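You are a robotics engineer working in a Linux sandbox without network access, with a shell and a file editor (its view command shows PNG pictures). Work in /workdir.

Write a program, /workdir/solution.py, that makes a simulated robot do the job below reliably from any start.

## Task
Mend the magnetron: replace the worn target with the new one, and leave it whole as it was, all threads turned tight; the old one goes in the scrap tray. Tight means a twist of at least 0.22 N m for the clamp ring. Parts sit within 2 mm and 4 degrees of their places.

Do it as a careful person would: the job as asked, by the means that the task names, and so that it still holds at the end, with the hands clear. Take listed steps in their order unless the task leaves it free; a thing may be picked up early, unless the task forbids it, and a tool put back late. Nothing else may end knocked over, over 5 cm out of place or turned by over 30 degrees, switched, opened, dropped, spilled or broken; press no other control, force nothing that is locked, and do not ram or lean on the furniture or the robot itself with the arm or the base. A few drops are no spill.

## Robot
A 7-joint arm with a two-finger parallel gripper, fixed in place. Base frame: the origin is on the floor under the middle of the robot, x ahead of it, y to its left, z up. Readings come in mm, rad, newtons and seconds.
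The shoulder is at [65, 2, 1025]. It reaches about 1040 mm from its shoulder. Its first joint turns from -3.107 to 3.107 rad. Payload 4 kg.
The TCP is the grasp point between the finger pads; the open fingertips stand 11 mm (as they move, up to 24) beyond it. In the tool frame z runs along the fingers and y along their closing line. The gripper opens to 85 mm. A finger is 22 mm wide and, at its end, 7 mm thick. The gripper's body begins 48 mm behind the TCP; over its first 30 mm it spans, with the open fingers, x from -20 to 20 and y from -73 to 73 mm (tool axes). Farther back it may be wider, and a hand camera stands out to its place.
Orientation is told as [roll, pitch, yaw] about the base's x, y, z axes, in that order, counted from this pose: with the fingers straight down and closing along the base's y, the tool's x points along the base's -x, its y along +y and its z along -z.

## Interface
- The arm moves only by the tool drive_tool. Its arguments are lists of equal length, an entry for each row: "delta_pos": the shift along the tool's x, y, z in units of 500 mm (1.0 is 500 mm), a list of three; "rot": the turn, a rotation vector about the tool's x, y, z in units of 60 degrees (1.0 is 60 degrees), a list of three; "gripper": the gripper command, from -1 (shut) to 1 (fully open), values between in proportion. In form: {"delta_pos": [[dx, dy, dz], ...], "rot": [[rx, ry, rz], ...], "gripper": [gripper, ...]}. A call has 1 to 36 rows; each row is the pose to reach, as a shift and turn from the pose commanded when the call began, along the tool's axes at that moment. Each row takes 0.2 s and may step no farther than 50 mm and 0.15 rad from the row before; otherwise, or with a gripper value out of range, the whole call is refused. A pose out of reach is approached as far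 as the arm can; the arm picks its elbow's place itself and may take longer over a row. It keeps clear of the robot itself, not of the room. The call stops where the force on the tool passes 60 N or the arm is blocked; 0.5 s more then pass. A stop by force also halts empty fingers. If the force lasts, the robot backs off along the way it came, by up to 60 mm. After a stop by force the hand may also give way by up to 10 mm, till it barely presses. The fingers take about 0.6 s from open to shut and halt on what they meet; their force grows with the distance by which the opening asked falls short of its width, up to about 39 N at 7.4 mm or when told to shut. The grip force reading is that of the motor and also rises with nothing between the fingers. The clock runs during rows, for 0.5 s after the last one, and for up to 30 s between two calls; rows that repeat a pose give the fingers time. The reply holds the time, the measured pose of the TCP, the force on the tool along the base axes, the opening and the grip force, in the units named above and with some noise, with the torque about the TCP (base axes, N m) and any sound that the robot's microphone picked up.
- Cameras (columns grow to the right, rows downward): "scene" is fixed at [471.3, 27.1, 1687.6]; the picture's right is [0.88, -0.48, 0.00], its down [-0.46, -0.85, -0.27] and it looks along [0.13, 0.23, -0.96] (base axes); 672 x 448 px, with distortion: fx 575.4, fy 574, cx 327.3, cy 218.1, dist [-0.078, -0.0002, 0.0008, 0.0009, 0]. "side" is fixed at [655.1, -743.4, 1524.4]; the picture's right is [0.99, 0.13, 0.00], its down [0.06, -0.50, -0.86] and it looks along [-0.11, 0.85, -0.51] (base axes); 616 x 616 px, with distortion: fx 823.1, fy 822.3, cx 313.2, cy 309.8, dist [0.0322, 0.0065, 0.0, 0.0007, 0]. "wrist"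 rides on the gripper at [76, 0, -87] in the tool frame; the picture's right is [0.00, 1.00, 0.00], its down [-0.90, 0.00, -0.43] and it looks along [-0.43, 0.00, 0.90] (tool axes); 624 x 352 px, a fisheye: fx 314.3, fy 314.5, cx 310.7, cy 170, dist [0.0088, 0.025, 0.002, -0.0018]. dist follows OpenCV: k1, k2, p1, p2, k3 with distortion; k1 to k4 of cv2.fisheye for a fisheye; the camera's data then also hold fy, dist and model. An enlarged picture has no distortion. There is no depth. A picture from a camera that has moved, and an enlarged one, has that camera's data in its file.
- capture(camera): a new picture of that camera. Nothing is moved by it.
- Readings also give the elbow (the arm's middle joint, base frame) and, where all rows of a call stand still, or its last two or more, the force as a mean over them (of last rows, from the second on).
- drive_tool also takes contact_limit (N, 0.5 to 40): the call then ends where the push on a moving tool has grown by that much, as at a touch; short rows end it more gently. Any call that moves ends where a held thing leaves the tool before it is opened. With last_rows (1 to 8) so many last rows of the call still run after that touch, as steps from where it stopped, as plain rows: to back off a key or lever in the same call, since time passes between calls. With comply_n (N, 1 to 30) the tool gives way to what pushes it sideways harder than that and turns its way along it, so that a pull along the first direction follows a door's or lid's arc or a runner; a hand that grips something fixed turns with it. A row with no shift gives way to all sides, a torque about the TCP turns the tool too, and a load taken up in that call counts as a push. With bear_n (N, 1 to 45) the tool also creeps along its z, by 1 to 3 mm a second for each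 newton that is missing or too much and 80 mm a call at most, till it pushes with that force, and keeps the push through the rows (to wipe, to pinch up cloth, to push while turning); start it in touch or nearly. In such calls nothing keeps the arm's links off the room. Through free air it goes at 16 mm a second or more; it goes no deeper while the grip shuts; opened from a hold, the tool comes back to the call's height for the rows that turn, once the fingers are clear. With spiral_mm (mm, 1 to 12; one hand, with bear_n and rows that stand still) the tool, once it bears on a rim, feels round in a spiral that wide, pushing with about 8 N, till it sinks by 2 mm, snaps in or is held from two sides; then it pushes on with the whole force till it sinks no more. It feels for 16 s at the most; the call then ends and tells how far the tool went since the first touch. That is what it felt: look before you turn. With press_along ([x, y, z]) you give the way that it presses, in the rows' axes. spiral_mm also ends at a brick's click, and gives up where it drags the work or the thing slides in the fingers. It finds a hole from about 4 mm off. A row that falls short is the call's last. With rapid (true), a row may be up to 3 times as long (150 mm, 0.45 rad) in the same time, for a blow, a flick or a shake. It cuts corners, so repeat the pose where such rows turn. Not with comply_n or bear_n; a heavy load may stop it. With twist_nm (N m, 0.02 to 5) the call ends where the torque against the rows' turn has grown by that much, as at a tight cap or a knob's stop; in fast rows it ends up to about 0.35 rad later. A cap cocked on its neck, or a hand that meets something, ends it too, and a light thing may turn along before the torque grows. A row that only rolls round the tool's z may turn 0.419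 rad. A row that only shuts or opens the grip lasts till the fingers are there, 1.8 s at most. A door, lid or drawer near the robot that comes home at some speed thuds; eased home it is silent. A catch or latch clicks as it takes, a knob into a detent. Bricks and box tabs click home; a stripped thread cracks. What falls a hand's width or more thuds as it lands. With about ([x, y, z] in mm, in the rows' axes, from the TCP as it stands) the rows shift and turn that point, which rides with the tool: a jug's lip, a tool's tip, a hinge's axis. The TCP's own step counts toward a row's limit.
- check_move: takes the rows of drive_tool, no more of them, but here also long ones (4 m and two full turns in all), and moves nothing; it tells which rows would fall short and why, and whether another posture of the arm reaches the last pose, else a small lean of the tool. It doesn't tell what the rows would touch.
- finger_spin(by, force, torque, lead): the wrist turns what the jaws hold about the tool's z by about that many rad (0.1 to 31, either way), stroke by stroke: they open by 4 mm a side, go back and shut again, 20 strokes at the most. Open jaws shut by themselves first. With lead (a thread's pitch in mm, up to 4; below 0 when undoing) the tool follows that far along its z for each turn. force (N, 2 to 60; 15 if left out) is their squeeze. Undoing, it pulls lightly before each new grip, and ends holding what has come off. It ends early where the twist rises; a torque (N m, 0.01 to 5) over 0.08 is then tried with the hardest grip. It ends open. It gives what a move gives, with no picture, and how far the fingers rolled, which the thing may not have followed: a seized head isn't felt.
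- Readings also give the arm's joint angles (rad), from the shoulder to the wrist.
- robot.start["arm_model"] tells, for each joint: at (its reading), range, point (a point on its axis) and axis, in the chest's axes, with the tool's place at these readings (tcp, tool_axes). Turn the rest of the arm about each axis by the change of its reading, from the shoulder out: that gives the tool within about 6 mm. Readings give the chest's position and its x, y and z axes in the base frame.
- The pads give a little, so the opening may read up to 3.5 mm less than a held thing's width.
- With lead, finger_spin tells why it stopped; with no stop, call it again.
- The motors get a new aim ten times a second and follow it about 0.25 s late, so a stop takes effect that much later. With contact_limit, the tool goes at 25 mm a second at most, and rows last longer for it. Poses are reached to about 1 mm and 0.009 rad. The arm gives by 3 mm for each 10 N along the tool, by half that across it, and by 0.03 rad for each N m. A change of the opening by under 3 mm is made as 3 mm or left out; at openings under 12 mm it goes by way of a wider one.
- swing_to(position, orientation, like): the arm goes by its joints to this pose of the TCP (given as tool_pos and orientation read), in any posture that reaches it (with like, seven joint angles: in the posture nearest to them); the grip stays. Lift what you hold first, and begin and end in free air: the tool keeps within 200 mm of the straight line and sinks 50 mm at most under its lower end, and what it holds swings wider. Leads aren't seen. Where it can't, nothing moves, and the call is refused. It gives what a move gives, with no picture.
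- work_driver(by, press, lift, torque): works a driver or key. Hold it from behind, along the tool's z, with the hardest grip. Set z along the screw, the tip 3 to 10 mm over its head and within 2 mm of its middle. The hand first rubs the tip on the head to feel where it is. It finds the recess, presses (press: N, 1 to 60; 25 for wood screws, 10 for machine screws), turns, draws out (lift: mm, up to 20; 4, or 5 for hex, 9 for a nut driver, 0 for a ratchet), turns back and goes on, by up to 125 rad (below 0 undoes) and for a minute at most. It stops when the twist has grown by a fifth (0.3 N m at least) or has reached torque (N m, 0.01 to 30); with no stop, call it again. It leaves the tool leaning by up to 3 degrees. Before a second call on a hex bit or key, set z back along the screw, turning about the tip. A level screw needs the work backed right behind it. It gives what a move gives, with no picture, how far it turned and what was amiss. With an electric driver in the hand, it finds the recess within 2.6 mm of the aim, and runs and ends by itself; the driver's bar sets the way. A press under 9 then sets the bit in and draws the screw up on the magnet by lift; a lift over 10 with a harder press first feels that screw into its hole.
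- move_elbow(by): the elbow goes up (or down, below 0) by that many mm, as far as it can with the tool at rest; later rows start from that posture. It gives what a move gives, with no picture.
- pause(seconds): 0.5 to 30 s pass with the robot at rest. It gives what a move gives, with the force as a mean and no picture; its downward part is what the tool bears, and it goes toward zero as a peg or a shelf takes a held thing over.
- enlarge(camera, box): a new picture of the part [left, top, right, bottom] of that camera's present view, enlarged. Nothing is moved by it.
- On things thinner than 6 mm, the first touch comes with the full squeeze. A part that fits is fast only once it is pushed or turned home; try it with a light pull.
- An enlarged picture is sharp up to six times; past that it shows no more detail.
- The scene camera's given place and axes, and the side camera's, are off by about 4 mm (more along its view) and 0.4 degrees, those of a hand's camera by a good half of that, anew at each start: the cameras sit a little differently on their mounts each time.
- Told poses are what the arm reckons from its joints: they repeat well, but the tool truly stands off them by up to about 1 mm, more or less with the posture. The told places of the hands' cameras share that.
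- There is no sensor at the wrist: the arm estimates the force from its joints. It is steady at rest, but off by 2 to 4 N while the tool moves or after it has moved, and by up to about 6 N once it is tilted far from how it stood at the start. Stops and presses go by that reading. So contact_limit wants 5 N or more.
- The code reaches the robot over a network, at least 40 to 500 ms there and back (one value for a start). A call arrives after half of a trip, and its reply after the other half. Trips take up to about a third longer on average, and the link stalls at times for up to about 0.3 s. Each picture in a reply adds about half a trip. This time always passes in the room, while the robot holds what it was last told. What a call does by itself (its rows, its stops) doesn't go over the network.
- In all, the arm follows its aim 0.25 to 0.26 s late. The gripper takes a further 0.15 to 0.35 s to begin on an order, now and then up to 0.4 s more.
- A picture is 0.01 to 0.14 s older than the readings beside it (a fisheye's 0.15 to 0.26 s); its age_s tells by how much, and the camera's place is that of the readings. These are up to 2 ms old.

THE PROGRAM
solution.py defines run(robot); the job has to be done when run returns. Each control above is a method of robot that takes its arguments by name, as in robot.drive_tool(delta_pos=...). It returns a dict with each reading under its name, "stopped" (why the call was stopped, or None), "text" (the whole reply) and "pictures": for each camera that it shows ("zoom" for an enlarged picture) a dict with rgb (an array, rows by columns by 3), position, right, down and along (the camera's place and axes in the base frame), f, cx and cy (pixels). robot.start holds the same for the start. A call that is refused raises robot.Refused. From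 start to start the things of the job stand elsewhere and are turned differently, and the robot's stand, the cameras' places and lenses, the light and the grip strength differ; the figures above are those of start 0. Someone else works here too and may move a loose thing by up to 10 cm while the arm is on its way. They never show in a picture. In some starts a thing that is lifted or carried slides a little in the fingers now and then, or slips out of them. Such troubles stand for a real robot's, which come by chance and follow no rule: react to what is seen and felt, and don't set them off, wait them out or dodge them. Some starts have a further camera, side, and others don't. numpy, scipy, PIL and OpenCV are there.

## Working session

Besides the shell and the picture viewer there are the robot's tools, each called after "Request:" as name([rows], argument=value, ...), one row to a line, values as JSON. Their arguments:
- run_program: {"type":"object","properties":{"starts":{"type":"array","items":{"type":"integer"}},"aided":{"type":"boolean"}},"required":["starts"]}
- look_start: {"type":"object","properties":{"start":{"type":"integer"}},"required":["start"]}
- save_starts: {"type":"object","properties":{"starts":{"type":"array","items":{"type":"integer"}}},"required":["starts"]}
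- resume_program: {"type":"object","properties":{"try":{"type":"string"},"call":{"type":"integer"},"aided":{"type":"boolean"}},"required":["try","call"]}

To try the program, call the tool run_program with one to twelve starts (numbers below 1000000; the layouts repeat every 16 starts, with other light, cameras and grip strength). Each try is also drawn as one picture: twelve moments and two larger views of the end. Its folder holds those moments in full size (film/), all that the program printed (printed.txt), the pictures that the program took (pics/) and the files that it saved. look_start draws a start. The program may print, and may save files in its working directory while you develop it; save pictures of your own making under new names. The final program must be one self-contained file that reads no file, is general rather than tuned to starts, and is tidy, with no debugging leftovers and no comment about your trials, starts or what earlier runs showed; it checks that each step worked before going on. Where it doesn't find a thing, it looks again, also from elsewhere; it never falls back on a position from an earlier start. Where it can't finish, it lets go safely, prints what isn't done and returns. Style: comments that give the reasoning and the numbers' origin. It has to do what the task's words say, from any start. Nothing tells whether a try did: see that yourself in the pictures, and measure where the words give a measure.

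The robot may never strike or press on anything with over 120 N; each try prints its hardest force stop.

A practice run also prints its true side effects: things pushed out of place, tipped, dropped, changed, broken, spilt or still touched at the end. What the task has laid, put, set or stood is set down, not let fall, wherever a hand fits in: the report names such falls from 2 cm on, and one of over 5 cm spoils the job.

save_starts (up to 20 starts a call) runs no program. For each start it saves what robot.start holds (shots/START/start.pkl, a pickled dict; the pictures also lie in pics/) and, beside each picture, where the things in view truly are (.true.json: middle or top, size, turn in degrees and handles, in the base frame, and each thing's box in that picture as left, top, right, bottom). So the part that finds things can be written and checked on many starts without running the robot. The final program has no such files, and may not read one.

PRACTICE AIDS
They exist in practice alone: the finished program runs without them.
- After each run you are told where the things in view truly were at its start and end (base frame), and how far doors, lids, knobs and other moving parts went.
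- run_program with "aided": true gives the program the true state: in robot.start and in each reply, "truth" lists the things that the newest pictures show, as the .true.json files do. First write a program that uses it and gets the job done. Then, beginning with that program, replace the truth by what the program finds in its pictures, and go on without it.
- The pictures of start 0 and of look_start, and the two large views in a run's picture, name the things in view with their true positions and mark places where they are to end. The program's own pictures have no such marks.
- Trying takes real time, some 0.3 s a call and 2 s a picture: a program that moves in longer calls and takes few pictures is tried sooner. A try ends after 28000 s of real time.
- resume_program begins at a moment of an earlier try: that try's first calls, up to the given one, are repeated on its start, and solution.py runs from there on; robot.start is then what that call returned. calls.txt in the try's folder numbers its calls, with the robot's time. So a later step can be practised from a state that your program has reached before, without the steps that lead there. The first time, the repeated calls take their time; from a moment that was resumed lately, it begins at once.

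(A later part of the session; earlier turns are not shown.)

Request:
run_program(starts=[1,2,3,5,10,14], aided=true)

```text
start 1: the program ran to its end; ended at 329 s after 268 calls; force stops 0; side effects: none; picture: runs/012_start1/film.png
truly, at the start (base frame, mm): new target middle [430.0, 504.0, 747.0], turned -11.0 degrees; shield middle [523.0, 340.0, 808.0], turned -45.0 degrees; dust cover middle [523.0, 340.0, 842.0], turned -45.0 degrees; scrap tray top [693.0, 269.0, 744.0], turned -45.0 degrees; scrap tray middle [693.0, 269.0, 750.0], turned -45.0 degrees
truly, at the end (base frame, mm): new target middle [523.0, 339.0, 817.0], turned -83.0 degrees; shield middle [523.0, 340.0, 809.0], turned -45.0 degrees; dust cover middle [523.0, 340.0, 845.0], turned -44.0 degrees; scrap tray top [693.0, 269.0, 744.0], turned -45.0 degrees; scrap tray middle [693.0, 269.0, 750.0], turned -45.0 degrees; magnetron leaflet middle [713.0, 595.0, 873.0], turned -41.0 degrees; white specimen carton inner wall middle [224.0, 561.0, 741.0], turned to 0.0 degrees (shut 90.0, open 0.0); white specimen carton wall top middle [205.0, 580.0, 741.0], turned to 0.0 degrees (shut 90.0, open 0.0)
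truly, parts that move: white specimen carton inner wall turns from 90 (shut) to 0 (open) degrees: 0 at the start, 0 to 0 on the way, 0 at the end; white specimen carton wall top turns from 90 (shut) to 0 (open) degrees: 0 at the start, 0 to 0 on the way, 0 at the end; white specimen carton right front ear turns from 90 (shut) to 0 (open) degrees: -0 at the start, -0 to -0 on the way, -0 at the end; white specimen carton front wall turns from 90 (shut) to 0 (open) degrees: -0 at the start, -0 to -0 on the way, -0 at the end; white specimen carton left front ear turns from 90 (shut) to 0 (open) degrees: -0 at the start, -0 to -0 on the way, -0 at the end; white specimen carton left side turns from 90 (shut) to 0 (open) degrees: -0 at the start, -0 to -0 on the way, -0 at the end; white specimen carton right side turns from 90 (shut) to 0 (open) degrees: -0 at the start, -0 to -0 on the way, -0 at the end
0.7] T [-0.17, 0.28, -0.2] g 19.7 41.7  
204 fine t 324.2 [523.0, 340.8, 875.6] [0.0, 0.003, -0.918] F [1.5, 0.7, 0.7] T [-0.17, 0.29, -0.22] g 19.7 42.0  
205 fine t 325.0 [523.0, 339.4, 876.9] [0.0, 0.003, -0.918] F [1.2, 1.6, -0.2] T [-0.19, 0.23, -0.16] g 19.7 42.0  
206 go t 326.8 [522.7, 339.8, 866.9] [0.0, 0.003, -0.918] F [0.4, 1.0, 0.3] T [-0.11, 0.06, -0.04] g 19.7 41.8 stopped in row 6: the force on the tool changed by as much as was asked; the commanded pos 
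## HAND dust cover seated [-0.1  0.4 21.9] 0 19.7
207 grip t 328.2 [522.7, 339.8, 866.8] [0.0, 0.003, -0.918] F [0.6, 1.1, -0.5] T [-0.11, 0.02, -0.03] g 40.3 0.0  
208 go t 329.3 [522.9, 339.6, 909.8] [0.0, 0.003, -0.918] F [0.4, 0.4, 0.6] T [0.09, 0.19, -0.17] g 40.3 0.1  
## COVER {'name': 'dust cover', 'centre': [523.0, 340.0, 845.0], 'size': [50.0, 50.0, 24.0], 'yaw': -44.0, 'tilt': 0, 'foot_top_z': [833.0, 857.0]}

start 2: the program ran to its end; ended at 186 s after 148 calls; force stops 0; side effects: none; picture: runs/012_start2/film.png
truly, at the start (base frame, mm): new target middle [400.0, 678.0, 747.0], turned 170.0 degrees; shield middle [452.0, 410.0, 808.0], turned -45.0 degrees; dust cover middle [452.0, 410.0, 842.0], turned -45.0 degrees; scrap tray top [622.0, 340.0, 744.0], turned -45.0 degrees; scrap tray middle [622.0, 340.0, 750.0], turned -45.0 degrees
truly, at the end (base frame, mm): new target middle [400.0, 679.0, 747.0], turned 168.0 degrees; clamp ring middle [473.0, 269.0, 751.0], turned 0.0 degrees; shield middle [368.0, 325.0, 767.0], turned -45.0 degrees; dust cover middle [315.0, 435.0, 752.0], turned -32.0 degrees; worn target middle [622.0, 341.0, 751.0], turned -60.0 degrees; scrap tray top [622.0, 340.0, 744.0], turned -45.0 degrees; white specimen carton right front ear middle [190.0, 744.0, 741.0], turned to -0.0 degrees (shut 90.0, open 0.0); magnetron leaflet middle [680.0, 662.0, 873.0], turned -43.0 degrees; white specimen carton inner wall middle [153.0, 632.0, 741.0], turned to 0.0 degrees (shut 90.0, open 0.0); white specimen carton wall top middle [134.0, 651.0, 741.0], turned to 0.0 degrees (shut 90.0, open 0.0); chip carrier middle [192.0, 843.0, 749.0], turned -41.0 degrees; white specimen carton front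 wall middle [115.0, 670.0, 741.0], turned to -0.0 degrees (shut 90.0, open 0.0); white specimen carton right side middle [114.0, 820.0, 741.0], turned to -0.0 degrees (shut 90.0, open 0.0); scrap tray middle [622.0, 340.0, 750.0], turned -45.0 degrees; white specimen carton left front ear middle [41.0, 594.0, 741.0], turned to -0.0 degrees (shut 90.0, open 0.0); white specimen carton middle [40.0, 745.0, 741.0], turned 45.0 degrees
truly, parts that move: white specimen carton inner wall turns from 90 (shut) to 0 (open) degrees: 0 at the start, 0 to 0 on the way, 0 at the end; white specimen carton wall top turns from 90 (shut) to 0 (open) degrees: 0 at the start, 0 to 0 on the way, 0 at the end; white specimen carton right front ear turns from 90 (shut) to 0 (open) degrees: -0 at the start, -0 to -0 on the way, -0 at the end; white specimen carton front wall turns from 90 (shut) to 0 (open) degrees: -0 at the start, -0 to -0 on the way, -0 at the end; white specimen carton left front ear turns from 90 (shut) to 0 (open) degrees: -0 at the start, -0 to -0 on the way, -0 at the end; white specimen carton left side turns from 90 (shut) to 0 (open) degrees: -0 at the start, -0 to -0 on the way, -0 at the end; white specimen carton right side turns from 90 (shut) to 0 (open) degrees: -0 at the start, -0 to -0 on the way, -0 at the end
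^^^^^^^^^^^^^^^^^^^^^^^^^^^^^^^^^^^^^
  File "solution.py", line 171, in fetch
    a.fine([*c[:2],c[2]+dz+25]); a.go([*c[:2],c[2]+dz],step=10); lift(name,z)
                                                                 ~~~~^^^^^^^^
  File "solution.py", line 165, in lift
    a.grip(0); a.held=name; carry(name,a.cp+[0,0,8]); carry(name,[*a.cp[:2],z]); hand(name,'lifted')
                            ~~~~~^^^^^^^^^^^^^^^^^^^
  File "solution.py", line 161, in carry
    cap('scene','drop'); cap('wrist','drop'); a.take(robot.pause(seconds=3)); cap('scene','drop'); print('## DROP',name,T[name][1]); bail('drop')
                                                                                                                                     ~~~~^^^^^^^^
  File "solution.py", line 157, in bail
    def bail(m): raise RuntimeError(m)
                 ^^^^^^^^^^^^^^^^^^^^^
RuntimeError: drop

start 3: the program ran to its end; ended at 55 s after 52 calls; force stops 0; side effects: none; picture: runs/012_start3/film.png
truly, at the start (base frame, mm): new target middle [299.0, 630.0, 747.0], turned -99.0 degrees; shield middle [417.0, 446.0, 808.0], turned -45.0 degrees; dust cover middle [417.0, 446.0, 842.0], turned -45.0 degrees; scrap tray top [587.0, 375.0, 744.0], turned -45.0 degrees; scrap tray middle [587.0, 375.0, 750.0], turned -45.0 degrees
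truly, at the end (base frame, mm): new target middle [299.0, 630.0, 747.0], turned -99.0 degrees; clamp ring middle [417.0, 446.0, 815.0], turned -45.0 degrees; shield middle [417.0, 446.0, 809.0], turned -42.0 degrees; dust cover middle [279.0, 471.0, 752.0], turned -32.0 degrees; worn target middle [417.0, 446.0, 817.0], turned -45.0 degrees; scrap tray top [587.0, 375.0, 744.0], turned -45.0 degrees; scrap tray middle [587.0, 375.0, 750.0], turned -45.0 degrees; magnetron leaflet middle [559.0, 734.0, 873.0], turned -45.0 degrees; white specimen carton inner wall middle [118.0, 667.0, 741.0], turned to 0.0 degrees (shut 90.0, open 0.0); white specimen carton wall top middle [99.0, 686.0, 741.0], turned to 0.0 degrees (shut 90.0, open 0.0)
truly, parts that move: white specimen carton inner wall turns from 90 (shut) to 0 (open) degrees: 0 at the start, 0 to 0 on the way, 0 at the end; white specimen carton wall top turns from 90 (shut) to 0 (open) degrees: 0 at the start, 0 to 0 on the way, 0 at the end; white specimen carton right front ear turns from 90 (shut) to 0 (open) degrees: -0 at the start, -0 to -0 on the way, -0 at the end; white specimen carton front wall turns from 90 (shut) to 0 (open) degrees: -0 at the start, -0 to -0 on the way, -0 at the end; white specimen carton left front ear turns from 90 (shut) to 0 (open) degrees: -0 at the start, -0 to -0 on the way, -0 at the end; white specimen carton left side turns from 90 (shut) to 0 (open) degrees: -0 at the start, -0 to -0 on the way, -0 at the end; white specimen carton right side turns from 90 (shut) to 0 (open) degrees: -0 at the start, -0 to -0 on the way, -0 at the end
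'); a.fine([x,y,835]); lift('shield',895); put('shield',spots['shield'],795,75)
                                                                                                             ~~~~^^^^^^^^^^^^^^
  File "solution.py", line 165, in lift
    a.grip(0); a.held=name; carry(name,a.cp+[0,0,8]); carry(name,[*a.cp[:2],z]); hand(name,'lifted')
                                                      ~~~~~^^^^^^^^^^^^^^^^^^^^
  File "solution.py", line 161, in carry
    cap('scene','drop'); cap('wrist','drop'); a.take(robot.pause(seconds=3)); cap('scene','drop'); print('## DROP',name,T[name][1]); bail('drop')
                                                                                                                                     ~~~~^^^^^^^^
  File "solution.py", line 157, in bail
    def bail(m): raise RuntimeError(m)
                 ^^^^^^^^^^^^^^^^^^^^^
RuntimeError: drop

start 5: the program ran to its end; ended at 41 s after 36 calls; force stops 0; side effects: head cover is still touched; picture: runs/012_start5/film.png
truly, at the start (base frame, mm): new target middle [559.0, 415.0, 748.0], turned -131.0 degrees; shield middle [523.0, 481.0, 808.0], turned -45.0 degrees; dust cover middle [523.0, 481.0, 842.0], turned -45.0 degrees; scrap tray top [693.0, 410.0, 744.0], turned -45.0 degrees
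truly, at the end (base frame, mm): new target middle [559.0, 415.0, 748.0], turned -131.0 degrees; shield middle [523.0, 481.0, 808.0], turned -45.0 degrees; dust cover middle [523.0, 481.0, 842.0], turned -43.0 degrees; scrap tray top [693.0, 410.0, 744.0], turned -45.0 degrees; scrap tray middle [693.0, 410.0, 750.0], turned -45.0 degrees; magnetron leaflet middle [672.0, 684.0, 873.0], turned -46.0 degrees; white specimen carton inner wall middle [224.0, 702.0, 741.0], turned to 0.0 degrees (shut 90.0, open 0.0); white specimen carton wall top middle [205.0, 721.0, 741.0], turned to 0.0 degrees (shut 90.0, open 0.0); white specimen carton right front ear middle [261.0, 814.0, 741.0], turned to -0.0 degrees (shut 90.0, open 0.0); white specimen carton front wall middle [185.0, 741.0, 741.0], turned to -0.0 degrees (shut 90.0, open 0.0)
truly, parts that move: white specimen carton inner wall turns from 90 (shut) to 0 (open) degrees: 0 at the start, 0 to 0 on the way, 0 at the end; white specimen carton wall top turns from 90 (shut) to 0 (open) degrees: 0 at the start, 0 to 0 on the way, 0 at the end; white specimen carton right front ear turns from 90 (shut) to 0 (open) degrees: -0 at the start, -0 to -0 on the way, -0 at the end; white specimen carton front wall turns from 90 (shut) to 0 (open) degrees: -0 at the start, -0 to -0 on the way, -0 at the end
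  File "solution.py", line 176, in job
    a.go([x,y,890],R,gap=40); a.fine([x,y,864.5]); lift('dust cover',885); put('dust cover',spots['dust cover'],774.5,40)
                                                   ~~~~^^^^^^^^^^^^^^^^^^
  File "solution.py", line 165, in lift
    a.grip(0); a.held=name; carry(name,a.cp+[0,0,8]); carry(name,[*a.cp[:2],z]); hand(name,'lifted')
                            ~~~~~^^^^^^^^^^^^^^^^^^^
  File "solution.py", line 161, in carry
    cap('scene','drop'); cap('wrist','drop'); a.take(robot.pause(seconds=3)); cap('scene','drop'); print('## DROP',name,T[name][1]); bail('drop')
                                                                                                                                     ~~~~^^^^^^^^
  File "solution.py", line 157, in bail
    def bail(m): raise RuntimeError(m)
                 ^^^^^^^^^^^^^^^^^^^^^
RuntimeError: drop

start 10: the program ran to its end; ended at 197 s after 148 calls; force stops 0; side effects: none; picture: runs/012_start10/film.png
truly, at the start (base frame, mm): new target middle [579.0, -108.0, 748.0], turned 65.0 degrees; shield middle [560.0, -30.0, 808.0], turned -90.0 degrees; dust cover middle [560.0, -30.0, 842.0], turned -90.0 degrees; scrap tray top [630.0, -200.0, 744.0], turned -90.0 degrees; white specimen carton inner wall middle [505.0, 338.0, 741.0], turned to 0.0 degrees (shut 90.0, open 0.0); white specimen carton wall top middle [505.0, 365.0, 741.0], turned to 0.0 degrees (shut 90.0, open 0.0); white specimen carton left front ear middle [400.0, 391.0, 741.0], turned to -0.0 degrees (shut 90.0, open 0.0); white specimen carton front wall middle [505.0, 392.0, 741.0], turned to -0.0 degrees (shut 90.0, open 0.0)
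truly, at the end (base frame, mm): new target middle [600.0, -113.0, 748.0], turned 93.0 degrees; clamp ring middle [475.0, -145.0, 751.0], turned -40.0 degrees; shield middle [440.0, -30.0, 767.0], turned -91.0 degrees; dust cover middle [480.0, 85.0, 752.0], turned -75.0 degrees; worn target middle [630.0, -201.0, 751.0], turned -106.0 degrees; scrap tray top [630.0, -200.0, 744.0], turned -90.0 degrees; scrap tray middle [630.0, -200.0, 750.0], turned -90.0 degrees; magnetron leaflet middle [857.0, 59.0, 873.0], turned -83.0 degrees
truly, parts that move: white specimen carton inner wall turns from 90 (shut) to 0 (open) degrees: 0 at the start, 0 to 0 on the way, 0 at the end; white specimen carton wall top turns from 90 (shut) to 0 (open) degrees: 0 at the start, 0 to 0 on the way, 0 at the end; white specimen carton left front ear turns from 90 (shut) to 0 (open) degrees: -0 at the start, -0 to -0 on the way, -0 at the end; white specimen carton front wall turns from 90 (shut) to 0 (open) degrees: -0 at the start, -0 to -0 on the way, -0 at the end; white specimen carton right front ear turns from 90 (shut) to 0 (open) degrees: -0 at the start, -0 to -0 on the way, -0 at the end; white specimen carton left side turns from 90 (shut) to 0 (open) degrees: -0 at the start, -0 to -0 on the way, -0 at the end; white specimen carton right side turns from 90 (shut) to 0 (open) degrees: -0 at the start, -0 to -0 on the way, -0 at the end
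^^^^^^^^^^^^^^^^^^^^^^^^^^^^^^^^^^^^^
  File "solution.py", line 171, in fetch
    a.fine([*c[:2],c[2]+dz+25]); a.go([*c[:2],c[2]+dz],step=10); lift(name,z)
                                                                 ~~~~^^^^^^^^
  File "solution.py", line 165, in lift
    a.grip(0); a.held=name; carry(name,a.cp+[0,0,8]); carry(name,[*a.cp[:2],z]); hand(name,'lifted')
                            ~~~~~^^^^^^^^^^^^^^^^^^^
  File "solution.py", line 161, in carry
    cap('scene','drop'); cap('wrist','drop'); a.take(robot.pause(seconds=3)); cap('scene','drop'); print('## DROP',name,T[name][1]); bail('drop')
                                                                                                                                     ~~~~^^^^^^^^
  File "solution.py", line 157, in bail
    def bail(m): raise RuntimeError(m)
                 ^^^^^^^^^^^^^^^^^^^^^
RuntimeError: drop

start 14: the program ran to its end; ended at 222 s after 134 calls; force stops 0; side effects: worn target was dropped, not set down; picture: runs/012_start14/film.png
truly, at the start (base frame, mm): new target middle [397.0, 400.0, 747.0], turned -172.0 degrees; shield middle [452.0, 340.0, 808.0], turned -45.0 degrees; dust cover middle [452.0, 340.0, 842.0], turned -45.0 degrees; scrap tray top [500.0, 477.0, 744.0], turned 41.0 degrees; white specimen carton inner wall middle [153.0, 561.0, 741.0], turned to 0.0 degrees (shut 90.0, open 0.0); white specimen carton wall top middle [134.0, 580.0, 741.0], turned to 0.0 degrees (shut 90.0, open 0.0); white specimen carton left front ear middle [41.0, 524.0, 741.0], turned to -0.0 degrees (shut 90.0, open 0.0); white specimen carton front wall middle [115.0, 599.0, 741.0], turned to -0.0 degrees (shut 90.0, open 0.0); scrap tray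 middle [500.0, 477.0, 750.0], turned 41.0 degrees; white specimen carton right front ear middle [190.0, 673.0, 741.0], turned to -0.0 degrees (shut 90.0, open 0.0); white specimen carton left side middle [-35.0, 599.0, 741.0], turned to -0.0 degrees (shut 90.0, open 0.0); white specimen carton middle [40.0, 674.0, 741.0], turned 45.0 degrees
truly, at the end (base frame, mm): new target middle [397.0, 400.0, 747.0], turned -172.0 degrees; clamp ring middle [262.0, 432.0, 751.0], turned 36.0 degrees; shield middle [474.0, 199.0, 767.0], turned -61.0 degrees; dust cover middle [368.0, 255.0, 752.0], turned -43.0 degrees; worn target middle [514.0, 511.0, 758.0], turned -17.0 degrees; scrap tray top [499.0, 478.0, 744.0], turned 41.0 degrees; scrap tray middle [499.0, 478.0, 750.0], turned 41.0 degrees; magnetron leaflet middle [661.0, 572.0, 873.0], turned -47.0 degrees; white specimen carton inner wall middle [153.0, 561.0, 741.0], turned to 0.0 degrees (shut 90.0, open 0.0); white specimen carton right front ear middle [190.0, 673.0, 741.0], turned to -0.0 degrees (shut 90.0, open 0.0); white specimen carton wall top middle [134.0, 580.0, 741.0], turned to 0.0 degrees (shut 90.0, open 0.0); white specimen carton front wall middle [115.0, 599.0, 741.0], turned to -0.0 degrees (shut 90.0, open 0.0); chip carrier middle [192.0, 772.0, 749.0], turned -41.0 degrees
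truly, parts that move: white specimen carton inner wall turns from 90 (shut) to 0 (open) degrees: 0 at the start, 0 to 0 on the way, 0 at the end; white specimen carton wall top turns from 90 (shut) to 0 (open) degrees: 0 at the start, 0 to 0 on the way, 0 at the end; white specimen carton left front ear turns from 90 (shut) to 0 (open) degrees: -0 at the start, -0 to -0 on the way, -0 at the end; white specimen carton front wall turns from 90 (shut) to 0 (open) degrees: -0 at the start, -0 to -0 on the way, -0 at the end; white specimen carton right front ear turns from 90 (shut) to 0 (open) degrees: -0 at the start, -0 to -0 on the way, -0 at the end; white specimen carton left side turns from 90 (shut) to 0 (open) degrees: -0 at the start, -0 to -0 on the way, -0 at the end; white specimen carton right side turns from 90 (shut) to 0 (open) degrees: -0 at the start, -0 to -0 on the way, -0 at the end
,775.3,55)
                         ~~~^^^^^^^^^^^^^^^^^^^^^^^^^^^^^^^^^^^^^^^^^^^^^^^
  File "solution.py", line 163, in put
    carry(name,[*xy,a.cp[2]],Rdown(yawof(xy,-np.pi/2))); hand(name,'over'); cap('wrist','over spot'); carry(name,[*xy,zc+8]); hand(name,'low'); a.go([*xy,zc-5],step=3,contact_limit=6); a.grip(gap); a.go([*xy,900]); cap('wrist','put'); a.held=None
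    ~~~~~^^^^^^^^^^^^^^^^^^^^^^^^^^^^^^^^^^^^^^^^^^^^^^
  File "solution.py", line 161, in carry
    cap('scene','drop'); cap('wrist','drop'); a.take(robot.pause(seconds=3)); cap('scene','drop'); print('## DROP',name,T[name][1]); bail('drop')
                                                                                                                                     ~~~~^^^^^^^^
  File "solution.py", line 157, in bail
    def bail(m): raise RuntimeError(m)
                 ^^^^^^^^^^^^^^^^^^^^^
RuntimeError: drop
```

```bash
cd /workdir; for d in $(ls -d runs/* | tail -6); do echo $d; grep -E "^##|Error|stopped" $d/printed.txt | grep -v "the force on the tool changed" | sed -e "s/## HAND//" -e "s/'size': \[[^]]*\], //" | cut -c1-130 | tr -s ' ' | tr '\n' ';' ; echo; done
```

```text
runs/012_start1
 dust cover lifted [ 0.5 -0.1 22.5] 0 19.7; dust cover over [-0.3 0.4 22.5] 0 19.7; dust cover low [-0.4 0.6 21.9] 0 19.7; shield lifted [-0.1 0.8 27.2] 0 56.9; shield over [-1. 0.5 27.3] 0 56.9; shield low [-0.7 0.1 27.2] 0 56.9;## UNDO 19.500000000000004 True; clamp ring lifted [ 0.8 0.4 12.8] 0 48.0; clamp ring over [ 0. 0.3 11.8] 0 48.0; clamp ring low [ 0.4 0.2 12.9] 0 48.0; worn target lifted [-0. 0.3 23.5] 0 37.7; worn target over [ 0.2 0.1 23.3] 0 37.7; worn target low [ 0.4 0.2 24. ] 0 37.7; new target lifted [ 0.9 0.3 24.4] 0 37.7; new target over [ 1.5 0.6 24.6] 0 37.7; new target seated [ 0.9 -0.1 24.5] 0 37.7;## TARGET {'name': 'new target', 'centre': [523.0, 339.0, 817.0], 'yaw': -83.0, 'tilt': 0, 'foot_top_z': [810.0, 824.0]}; clamp ring lifted [ 0.2 0.2 11.4] 0 47.5; clamp ring over [-0.1 0.8 11.5] 0 47.5; clamp ring seated [ 0.6 0.9 12. ] 0 46.8;161 roll t 273.2 [523.0, 339.0, 826.7] [0.0, -0.002, -2.991] F [1.1, 2.4, 2.5] T [-0.71, 0.16, -0.65] g 46.8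 41.8 stopped in row 7;## TIGHT 3 2 [0.43, 0.52, 0.69, 0.8, 0.82];## RING {'name': 'clamp ring', 'centre': [523.0, 340.0, 815.0], 'yaw': 63.0, 'tilt': 0, 'foot_top_z': [804.0, 827.0]}; shield lifted [-0.3 0.5 27.6] 0 56.9; shield over [ 0.2 0.8 26.7] 0 56.9; shield seated [ 0.5 0.8 27. ] 0 56.9;## SHIELD {'name': 'shield', 'centre': [523.0, 340.0, 809.0], 'yaw': -45.0, 'tilt': 0, 'foot_top_z': [781.0, 836.0]}; dust cover lifted [ 0. 0.3 22.5] 0 19.7; dust cover over [-0.6 0. 21.7] 0 19.7; dust cover seated [-0.1 0.4 21.9] 0 19.7;## COVER {'name': 'dust cover', 'centre': [523.0, 340.0, 845.0], 'yaw': -44.0, 'tilt': 0, 'foot_top_z': [833.0, 857.0]};
runs/012_start10
 dust cover lifted [ 0.4 -0.3 22.7] 0 19.8; dust cover over [-0.6 -0.1 23.1] 0 19.8; dust cover low [-0.5 -0.1 22.6] 0 19.8; shield lifted [ 0.3 0.3 27.1] 0 56.3; shield over [ 0.3 0.3 27.9] 0 56.3; shield low [-0.2 0.7 26.8] 0 56.3;## UNDO 19.500000000000004 True; clamp ring lifted [-0.3 -0.1 14.2] 0 48.0; clamp ring over [-0.9 -0.2 14.5] 0 48.0; clamp ring low [ 0.4 0.1 14. ] 0 48.0; worn target lifted [-1. -0. 23.4] 0 38.1; worn target over [ 0.2 0.4 22.9] 0 38.1; worn target low [-0. -0. 23.7] 0 38.1;105 grip t 191.5 [579.7, -107.7, 773.8] [-0.002, 0.002, 1.185] F [-0.3, 0.5, -0.2] T [-0.02, 0.01, -0.06] g 0.0 19.6 stopped in ro;## DROP new target {'name': 'new target', 'centre': [600.0, -113.0, 748.0], 'yaw': 93.0, 'tilt': 23, 'foot_top_z': [731.0, 765.0]}; def bail(m): raise RuntimeError(m);RuntimeError: drop;
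runs/012_start14
 dust cover lifted [-1.1 -0.6 22.7] 0 19.8; dust cover over [-0.4 0. 22. ] 0 19.5; dust cover low [-1. 0.1 22.1] 0 19.5; shield lifted [-0.1 -0. 26.9] 0 56.3; shield over [-0.4 -0.1 27.3] 0 56.3; shield low [-0.2 -0.1 27. ] 0 56.3;## UNDO 19.500000000000004 True; clamp ring lifted [-0.7 -0.1 12.1] 0 46.7; clamp ring over [-1.2 0.1 12.6] 0 46.7; clamp ring low [-1.2 -1.5 13. ] 0 46.7; worn target lifted [-1.2 -0.3 24.4] 0 38.1;98 go t 216.2 [499.5, 477.4, 869.9] [-0.004, 0.0, -0.752] F [0.7, -0.7, 0.2] T [0.07, 0.1, -0.01] g 0.0 25.2 stopped in row 4: the;## DROP worn target {'name': 'worn target', 'centre': [514.0, 511.0, 758.0], 'yaw': -17.0, 'tilt': 154, 'foot_top_z': [740.0, 776.; def bail(m): raise RuntimeError(m);RuntimeError: drop;
runs/012_start2
 dust cover lifted [-0.3 -0.4 22.2] 0 20.0; dust cover over [ 0.1 0.1 21.9] 0 20.0; dust cover low [ 0.1 0.1 22. ] 0 20.0; shield lifted [ 0.2 -0.4 27.7] 0 56.0; shield over [ 0.6 0.1 27.5] 0 56.0; shield low [-0.7 -0.1 27.4] 0 56.0;## UNDO 19.500000000000004 True; clamp ring lifted [ 0.8 -0. 15.3] 1 47.2; clamp ring over [-0.3 0.6 15.3] 1 47.2; clamp ring low [ 0.9 -1.3 15.6] 0 47.2; worn target lifted [ 0.1 0.1 24. ] 0 38.0; worn target over [-0.1 0. 23.8] 0 38.0; worn target low [ 0.9 -0.2 23.9] 0 38.0;## DROP new target {'name': 'new target', 'centre': [400.0, 679.0, 747.0], 'yaw': 168.0, 'tilt': 0, 'foot_top_z': [740.0, 754.0]}; def bail(m): raise RuntimeError(m);RuntimeError: drop;
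runs/012_start3
 dust cover lifted [ 0. -0. 22.8] 0 20.0; dust cover over [-0.3 -0.5 22.6] 0 20.0; dust cover low [-0.7 -0.3 22. ] 0 20.0;30 go t 50.4 [416.7, 446.1, 894.9] [0.0, 0.002, -0.672] F [-0.4, -1.0, -0.9] T [0.04, -0.18, 0.06] g 46.2 0.0 stopped in row 2: th;## DROP shield {'name': 'shield', 'centre': [417.0, 446.0, 809.0], 'yaw': -42.0, 'tilt': 0, 'foot_top_z': [781.0, 836.0]}; def bail(m): raise RuntimeError(m);RuntimeError: drop;
runs/012_start5
## DROP dust cover {'name': 'dust cover', 'centre': [523.0, 481.0, 842.0], 'yaw': -43.0, 'tilt': 0, 'foot_top_z': [830.0, 854.0]}; def bail(m): raise RuntimeError(m);RuntimeError: drop;
```

```bash
cd /workdir
for s in 2 3 5 10 14; do echo == $s; grep -B5 "## DROP" runs/012_start$s/printed.txt | grep -v "^##" | head -5 | cut -c1-260 | sed -e 's/T \[[^]]*\]//'; done; grep "## DROP" runs/012_start14/printed.txt
```

```text
== 2
103 fine t 178.7 [415.6, 646.7, 795.2] [0.007, -0.023, 0.576] F [-2.3, -0.2, -0.1]  g 52.0 0.0  
104 go t 179.9 [414.8, 648.3, 773.7] [0.01, -0.023, 0.578] F [-1.7, -0.7, 6.8]  g 52.0 0.8  
105 grip t 181.4 [415.9, 647.1, 769.6] [0.012, -0.019, 0.574] F [-0.9, 0.1, -0.3]  g 0.0 30.3  
106 go t 182.2 [415.6, 647.1, 778.1] [0.012, -0.019, 0.574] F [-0.7, -0.1, 0.2]  g 0.0 30.8  
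107  t 186.1 [415.6, 647.0, 777.8] [0.012, -0.019, 0.574] F [-0.8, 0.8, 0.4]  g 0.0 30.8  
== 3
27 go t 46.6 [417.1, 446.1, 834.9] [-0.004, 0.002, -0.672] F [0.0, 0.5, 0.0]  g 75.5 0.0  
28 grip t 48.4 [417.0, 445.7, 835.0] [-0.002, 0.0, -0.672] F [0.0, 0.8, -0.3]  g 57.0 38.4  
29 go t 49.2 [417.3, 445.6, 842.4] [-0.002, 0.0, -0.672] F [-0.2, -0.8, -2.9]  g 57.0 38.7  ['heard: pop']
30 go t 50.4 [416.7, 446.1, 894.9] [0.0, 0.002, -0.672] F [-0.4, -1.0, -0.9]  g 46.2 0.0 stopped in row 2: the held thing left the tool; the commanded pose is now the measured one 
31  t 54.4 [416.9, 445.8, 895.0] [0.0, 0.002, -0.672] F [-0.3, -1.0, -0.9]  g 0.0 31.6  
== 5
17 fine t 33.2 [527.3, 477.1, 866.6] [0.021, -0.005, -0.799] F [11.3, 1.8, 12.7]  g 44.4 6.2  
18 fine t 34.0 [527.3, 478.5, 865.6] [0.022, -0.009, -0.805] F [13.4, 0.6, 13.0]  g 44.9 7.3  
19 grip t 35.5 [520.2, 476.4, 878.0] [0.016, -0.009, -0.803] F [-0.9, -13.2, 31.7]  g 0.0 24.6  
20 go t 36.3 [520.3, 476.5, 878.1] [0.01, -0.01, -0.803] F [2.0, -10.3, 21.5]  g 0.0 24.8  
21  t 40.3 [520.5, 476.6, 878.1] [0.012, -0.01, -0.803] F [2.3, -10.0, 21.2]  g 0.0 24.9  
== 10
103 fine t 188.5 [579.4, -107.7, 798.7] [-0.002, 0.002, 1.185] F [-0.5, 0.4, -1.6]  g 51.8 0.0  
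104 go t 189.8 [579.7, -107.3, 773.5] [-0.002, 0.002, 1.185] F [-0.1, 1.4, 0.8]  g 51.8 0.0  
105 grip t 191.5 [579.7, -107.7, 773.8] [-0.002, 0.002, 1.185] F [-0.3, 0.5, -0.2]  g 0.0 19.6 stopped in row 1: the held thing left the tool; the commanded pose is now the measured one 
106 go t 192.4 [579.5, -107.4, 781.6] [-0.002, 0.002, 1.185] F [-1.6, -0.2, -1.1]  g 0.0 19.7  
107  t 196.9 [579.5, -107.4, 781.4] [-0.002, 0.002, 1.185] F [-1.7, 0.0, -1.0]  g 0.0 19.8  
== 14
96 go t 211.6 [451.8, 340.1, 847.7] [0.0, 0.002, -0.856] F [0.5, -0.1, -1.9]  g 38.1 33.7  
97 go t 212.7 [451.5, 340.1, 870.4] [0.0, 0.002, -0.856] F [1.3, 0.4, -2.9]  g 38.1 33.7  
98 go t 216.2 [499.5, 477.4, 869.9] [-0.004, 0.0, -0.752] F [0.7, -0.7, 0.2]  g 0.0 25.2 stopped in row 4: the held thing left the tool; the commanded pose is now the measured one ['heard: thud']
99  t 221.5 [499.5, 477.3, 869.9] [-0.002, 0.0, -0.752] F [0.5, -0.8, 0.2]  g 0.0 24.7  
--
## DROP worn target {'name': 'worn target', 'centre': [514.0, 511.0, 758.0], 'size': [38.0, 38.0, 14.0], 'yaw': -17.0, 'tilt': 154, 'foot_top_z': [740.0, 776.0]}
    cap('scene','drop'); cap('wrist','drop'); a.take(robot.pause(seconds=3)); cap('scene','drop'); print('## DROP',name,T[name][1]); bail('drop')
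```

```bash
cd /workdir; head -16 runs/012_start5/printed.txt | cut -c1-200 | sed -e 's/T \[[^]]*\]//'; echo; grep -E "^(9[4-9]|10[0-2]) " runs/012_start2/printed.txt | cut -c1-200 | sed -e 's/T \[[^]]*\]//'; grep -h heard runs/012*/printed.txt | cut -c1-60,100-300 | sed -e 's/T \[[^]]*\]//' | grep -o "^[0-9]* [a-z]* \|heard.*" | tr '\n' ' '; grep "^[0-9]* .*go.*" runs/012_start1/printed.txt | tail -22 | grep -E "stopped" | cut -c1-150
```

```text
1 swing t 3.8 [358.5, -29.0, 1079.8] [0.0, -0.003, -1.663] F [2.1, 0.1, 1.3]  g 85.2 0.0  
2 go t 8.1 [518.0, 467.5, 1050.4] [0.002, -0.001, -0.791] F [0.6, 0.8, 1.8]  g 85.2 0.1  
3 go t 10.2 [519.1, 466.8, 911.6] [0.003, -0.001, -0.791] F [-0.2, 0.6, 1.1]  g 85.2 0.0  
4 roll t 11.9 [518.3, 467.5, 910.4] [-0.001, 0.0, 0.361] F [0.9, 0.6, 0.0]  g 85.2 0.1  
5 go t 12.7 [518.0, 467.7, 910.1] [-0.003, 0.0, 0.342] F [1.6, 0.5, -0.1]  g 85.2 0.1  
6 roll t 14.8 [518.2, 467.2, 911.1] [0.0, 0.002, -1.077] F [0.6, -1.2, 0.7]  g 85.2 0.1  
7 go t 15.6 [517.9, 467.5, 910.8] [0.0, 0.002, -1.103] F [-0.1, -0.8, 0.5]  g 85.2 0.1  
8 roll t 18.6 [518.8, 466.7, 910.0] [-0.004, 0.0, -3.04] F [0.5, 0.1, 0.9]  g 85.2 0.1  
9 go t 19.4 [518.3, 467.0, 910.6] [-0.005, 0.0, -3.061] F [0.5, -0.4, 0.4]  g 85.2 0.0  
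10 roll t 22.5 [518.3, 467.5, 910.4] [-0.005, 0.002, 1.358] F [0.3, 0.1, 1.2]  g 85.2 0.1  
11 go t 23.3 [518.6, 467.3, 910.8] [-0.005, 0.002, 1.335] F [-0.2, -0.4, 1.5]  g 85.2 0.2  
12 roll t 27.6 [518.7, 466.8, 910.4] [0.003, 0.0, -1.162] F [0.0, 0.7, 0.5]  g 85.2 0.1  
13 go t 28.4 [518.3, 466.8, 910.7] [0.003, 0.0, -1.183] F [0.7, -0.5, 0.6]  g 85.2 0.1  
14 go t 30.1 [518.3, 467.1, 890.3] [0.003, 0.0, -0.789] F [0.9, -1.1, 1.3]  g 40.3 0.0  
15 go t 30.9 [520.1, 469.5, 874.0] [0.021, 0.002, -0.791] F [2.1, 3.5, 13.4]  g 42.0 3.2  
16 fine t 32.4 [526.9, 476.4, 867.7] [0.021, -0.002, -0.796] F [8.3, 3.5, 12.4]  g 43.9 5.8  

94 go t 162.8 [622.3, 339.6, 900.4] [0.002, -0.002, -1.026] F [-1.0, -0.3, 0.1]  g 54.8 0.1  
95 go t 166.2 [453.7, 594.7, 899.7] [0.005, 0.0, -1.026] F [0.0, -0.4, 1.5]  g 54.8 0.0  
96 roll t 168.8 [453.4, 594.6, 899.5] [0.003, -0.003, 0.579] F [-1.3, -0.4, 0.8]  g 54.8 0.1  
97 go t 169.6 [453.6, 594.4, 899.4] [0.003, -0.004, 0.578] F [-1.1, 0.2, 0.4]  g 54.8 0.1  
98 go t 170.9 [453.6, 594.4, 899.4] [0.003, -0.004, 0.578] F [-1.3, 0.0, 0.4]  g 52.0 0.0  
99 go t 172.3 [453.0, 595.0, 850.3] [0.003, -0.004, 0.578] F [-1.9, 0.0, 1.2]  g 52.0 0.1  
100 go t 173.7 [454.0, 595.6, 794.6] [0.003, -0.004, 0.578] F [-0.5, -1.7, 1.3]  g 52.0 0.1  
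101 fine t 175.4 [425.6, 636.4, 795.0] [0.004, -0.01, 0.578] F [-1.8, 1.5, 2.5]  g 52.0 0.2  
102 fine t 176.8 [422.0, 640.0, 795.9] [0.005, -0.014, 0.577] F [-0.4, -0.7, 0.5]  g 52.0 0.0  
18 go  heard: pop'] 31 grip  heard: pop'] 19 go  heard: pop'] 33 go  heard: pop'] 20 go  heard: pop'] 34 go  heard: pop'] 98 go  heard: thud'] 16 grip  heard: pop'] 17 go  heard: pop, snap'] 28 go  heard: pop'] 18 go  heard: pop'] 29 go  heard: pop'] 187 go t 304.7 [522.9, 339.2, 836.0] [-0.007, 0.002, -0.923] F [0.0, -0.4, -1.9] T [-0.01, 0.09, -0.08] g 56.9 41.8 stopped in row 21: the force on th
206 go t 326.8 [522.7, 339.8, 866.9] [0.0, 0.003, -0.918] F [0.4, 1.0, 0.3] T [-0.11, 0.06, -0.04] g 19.7 41.8 stopped in row 6: the force on the tool
```

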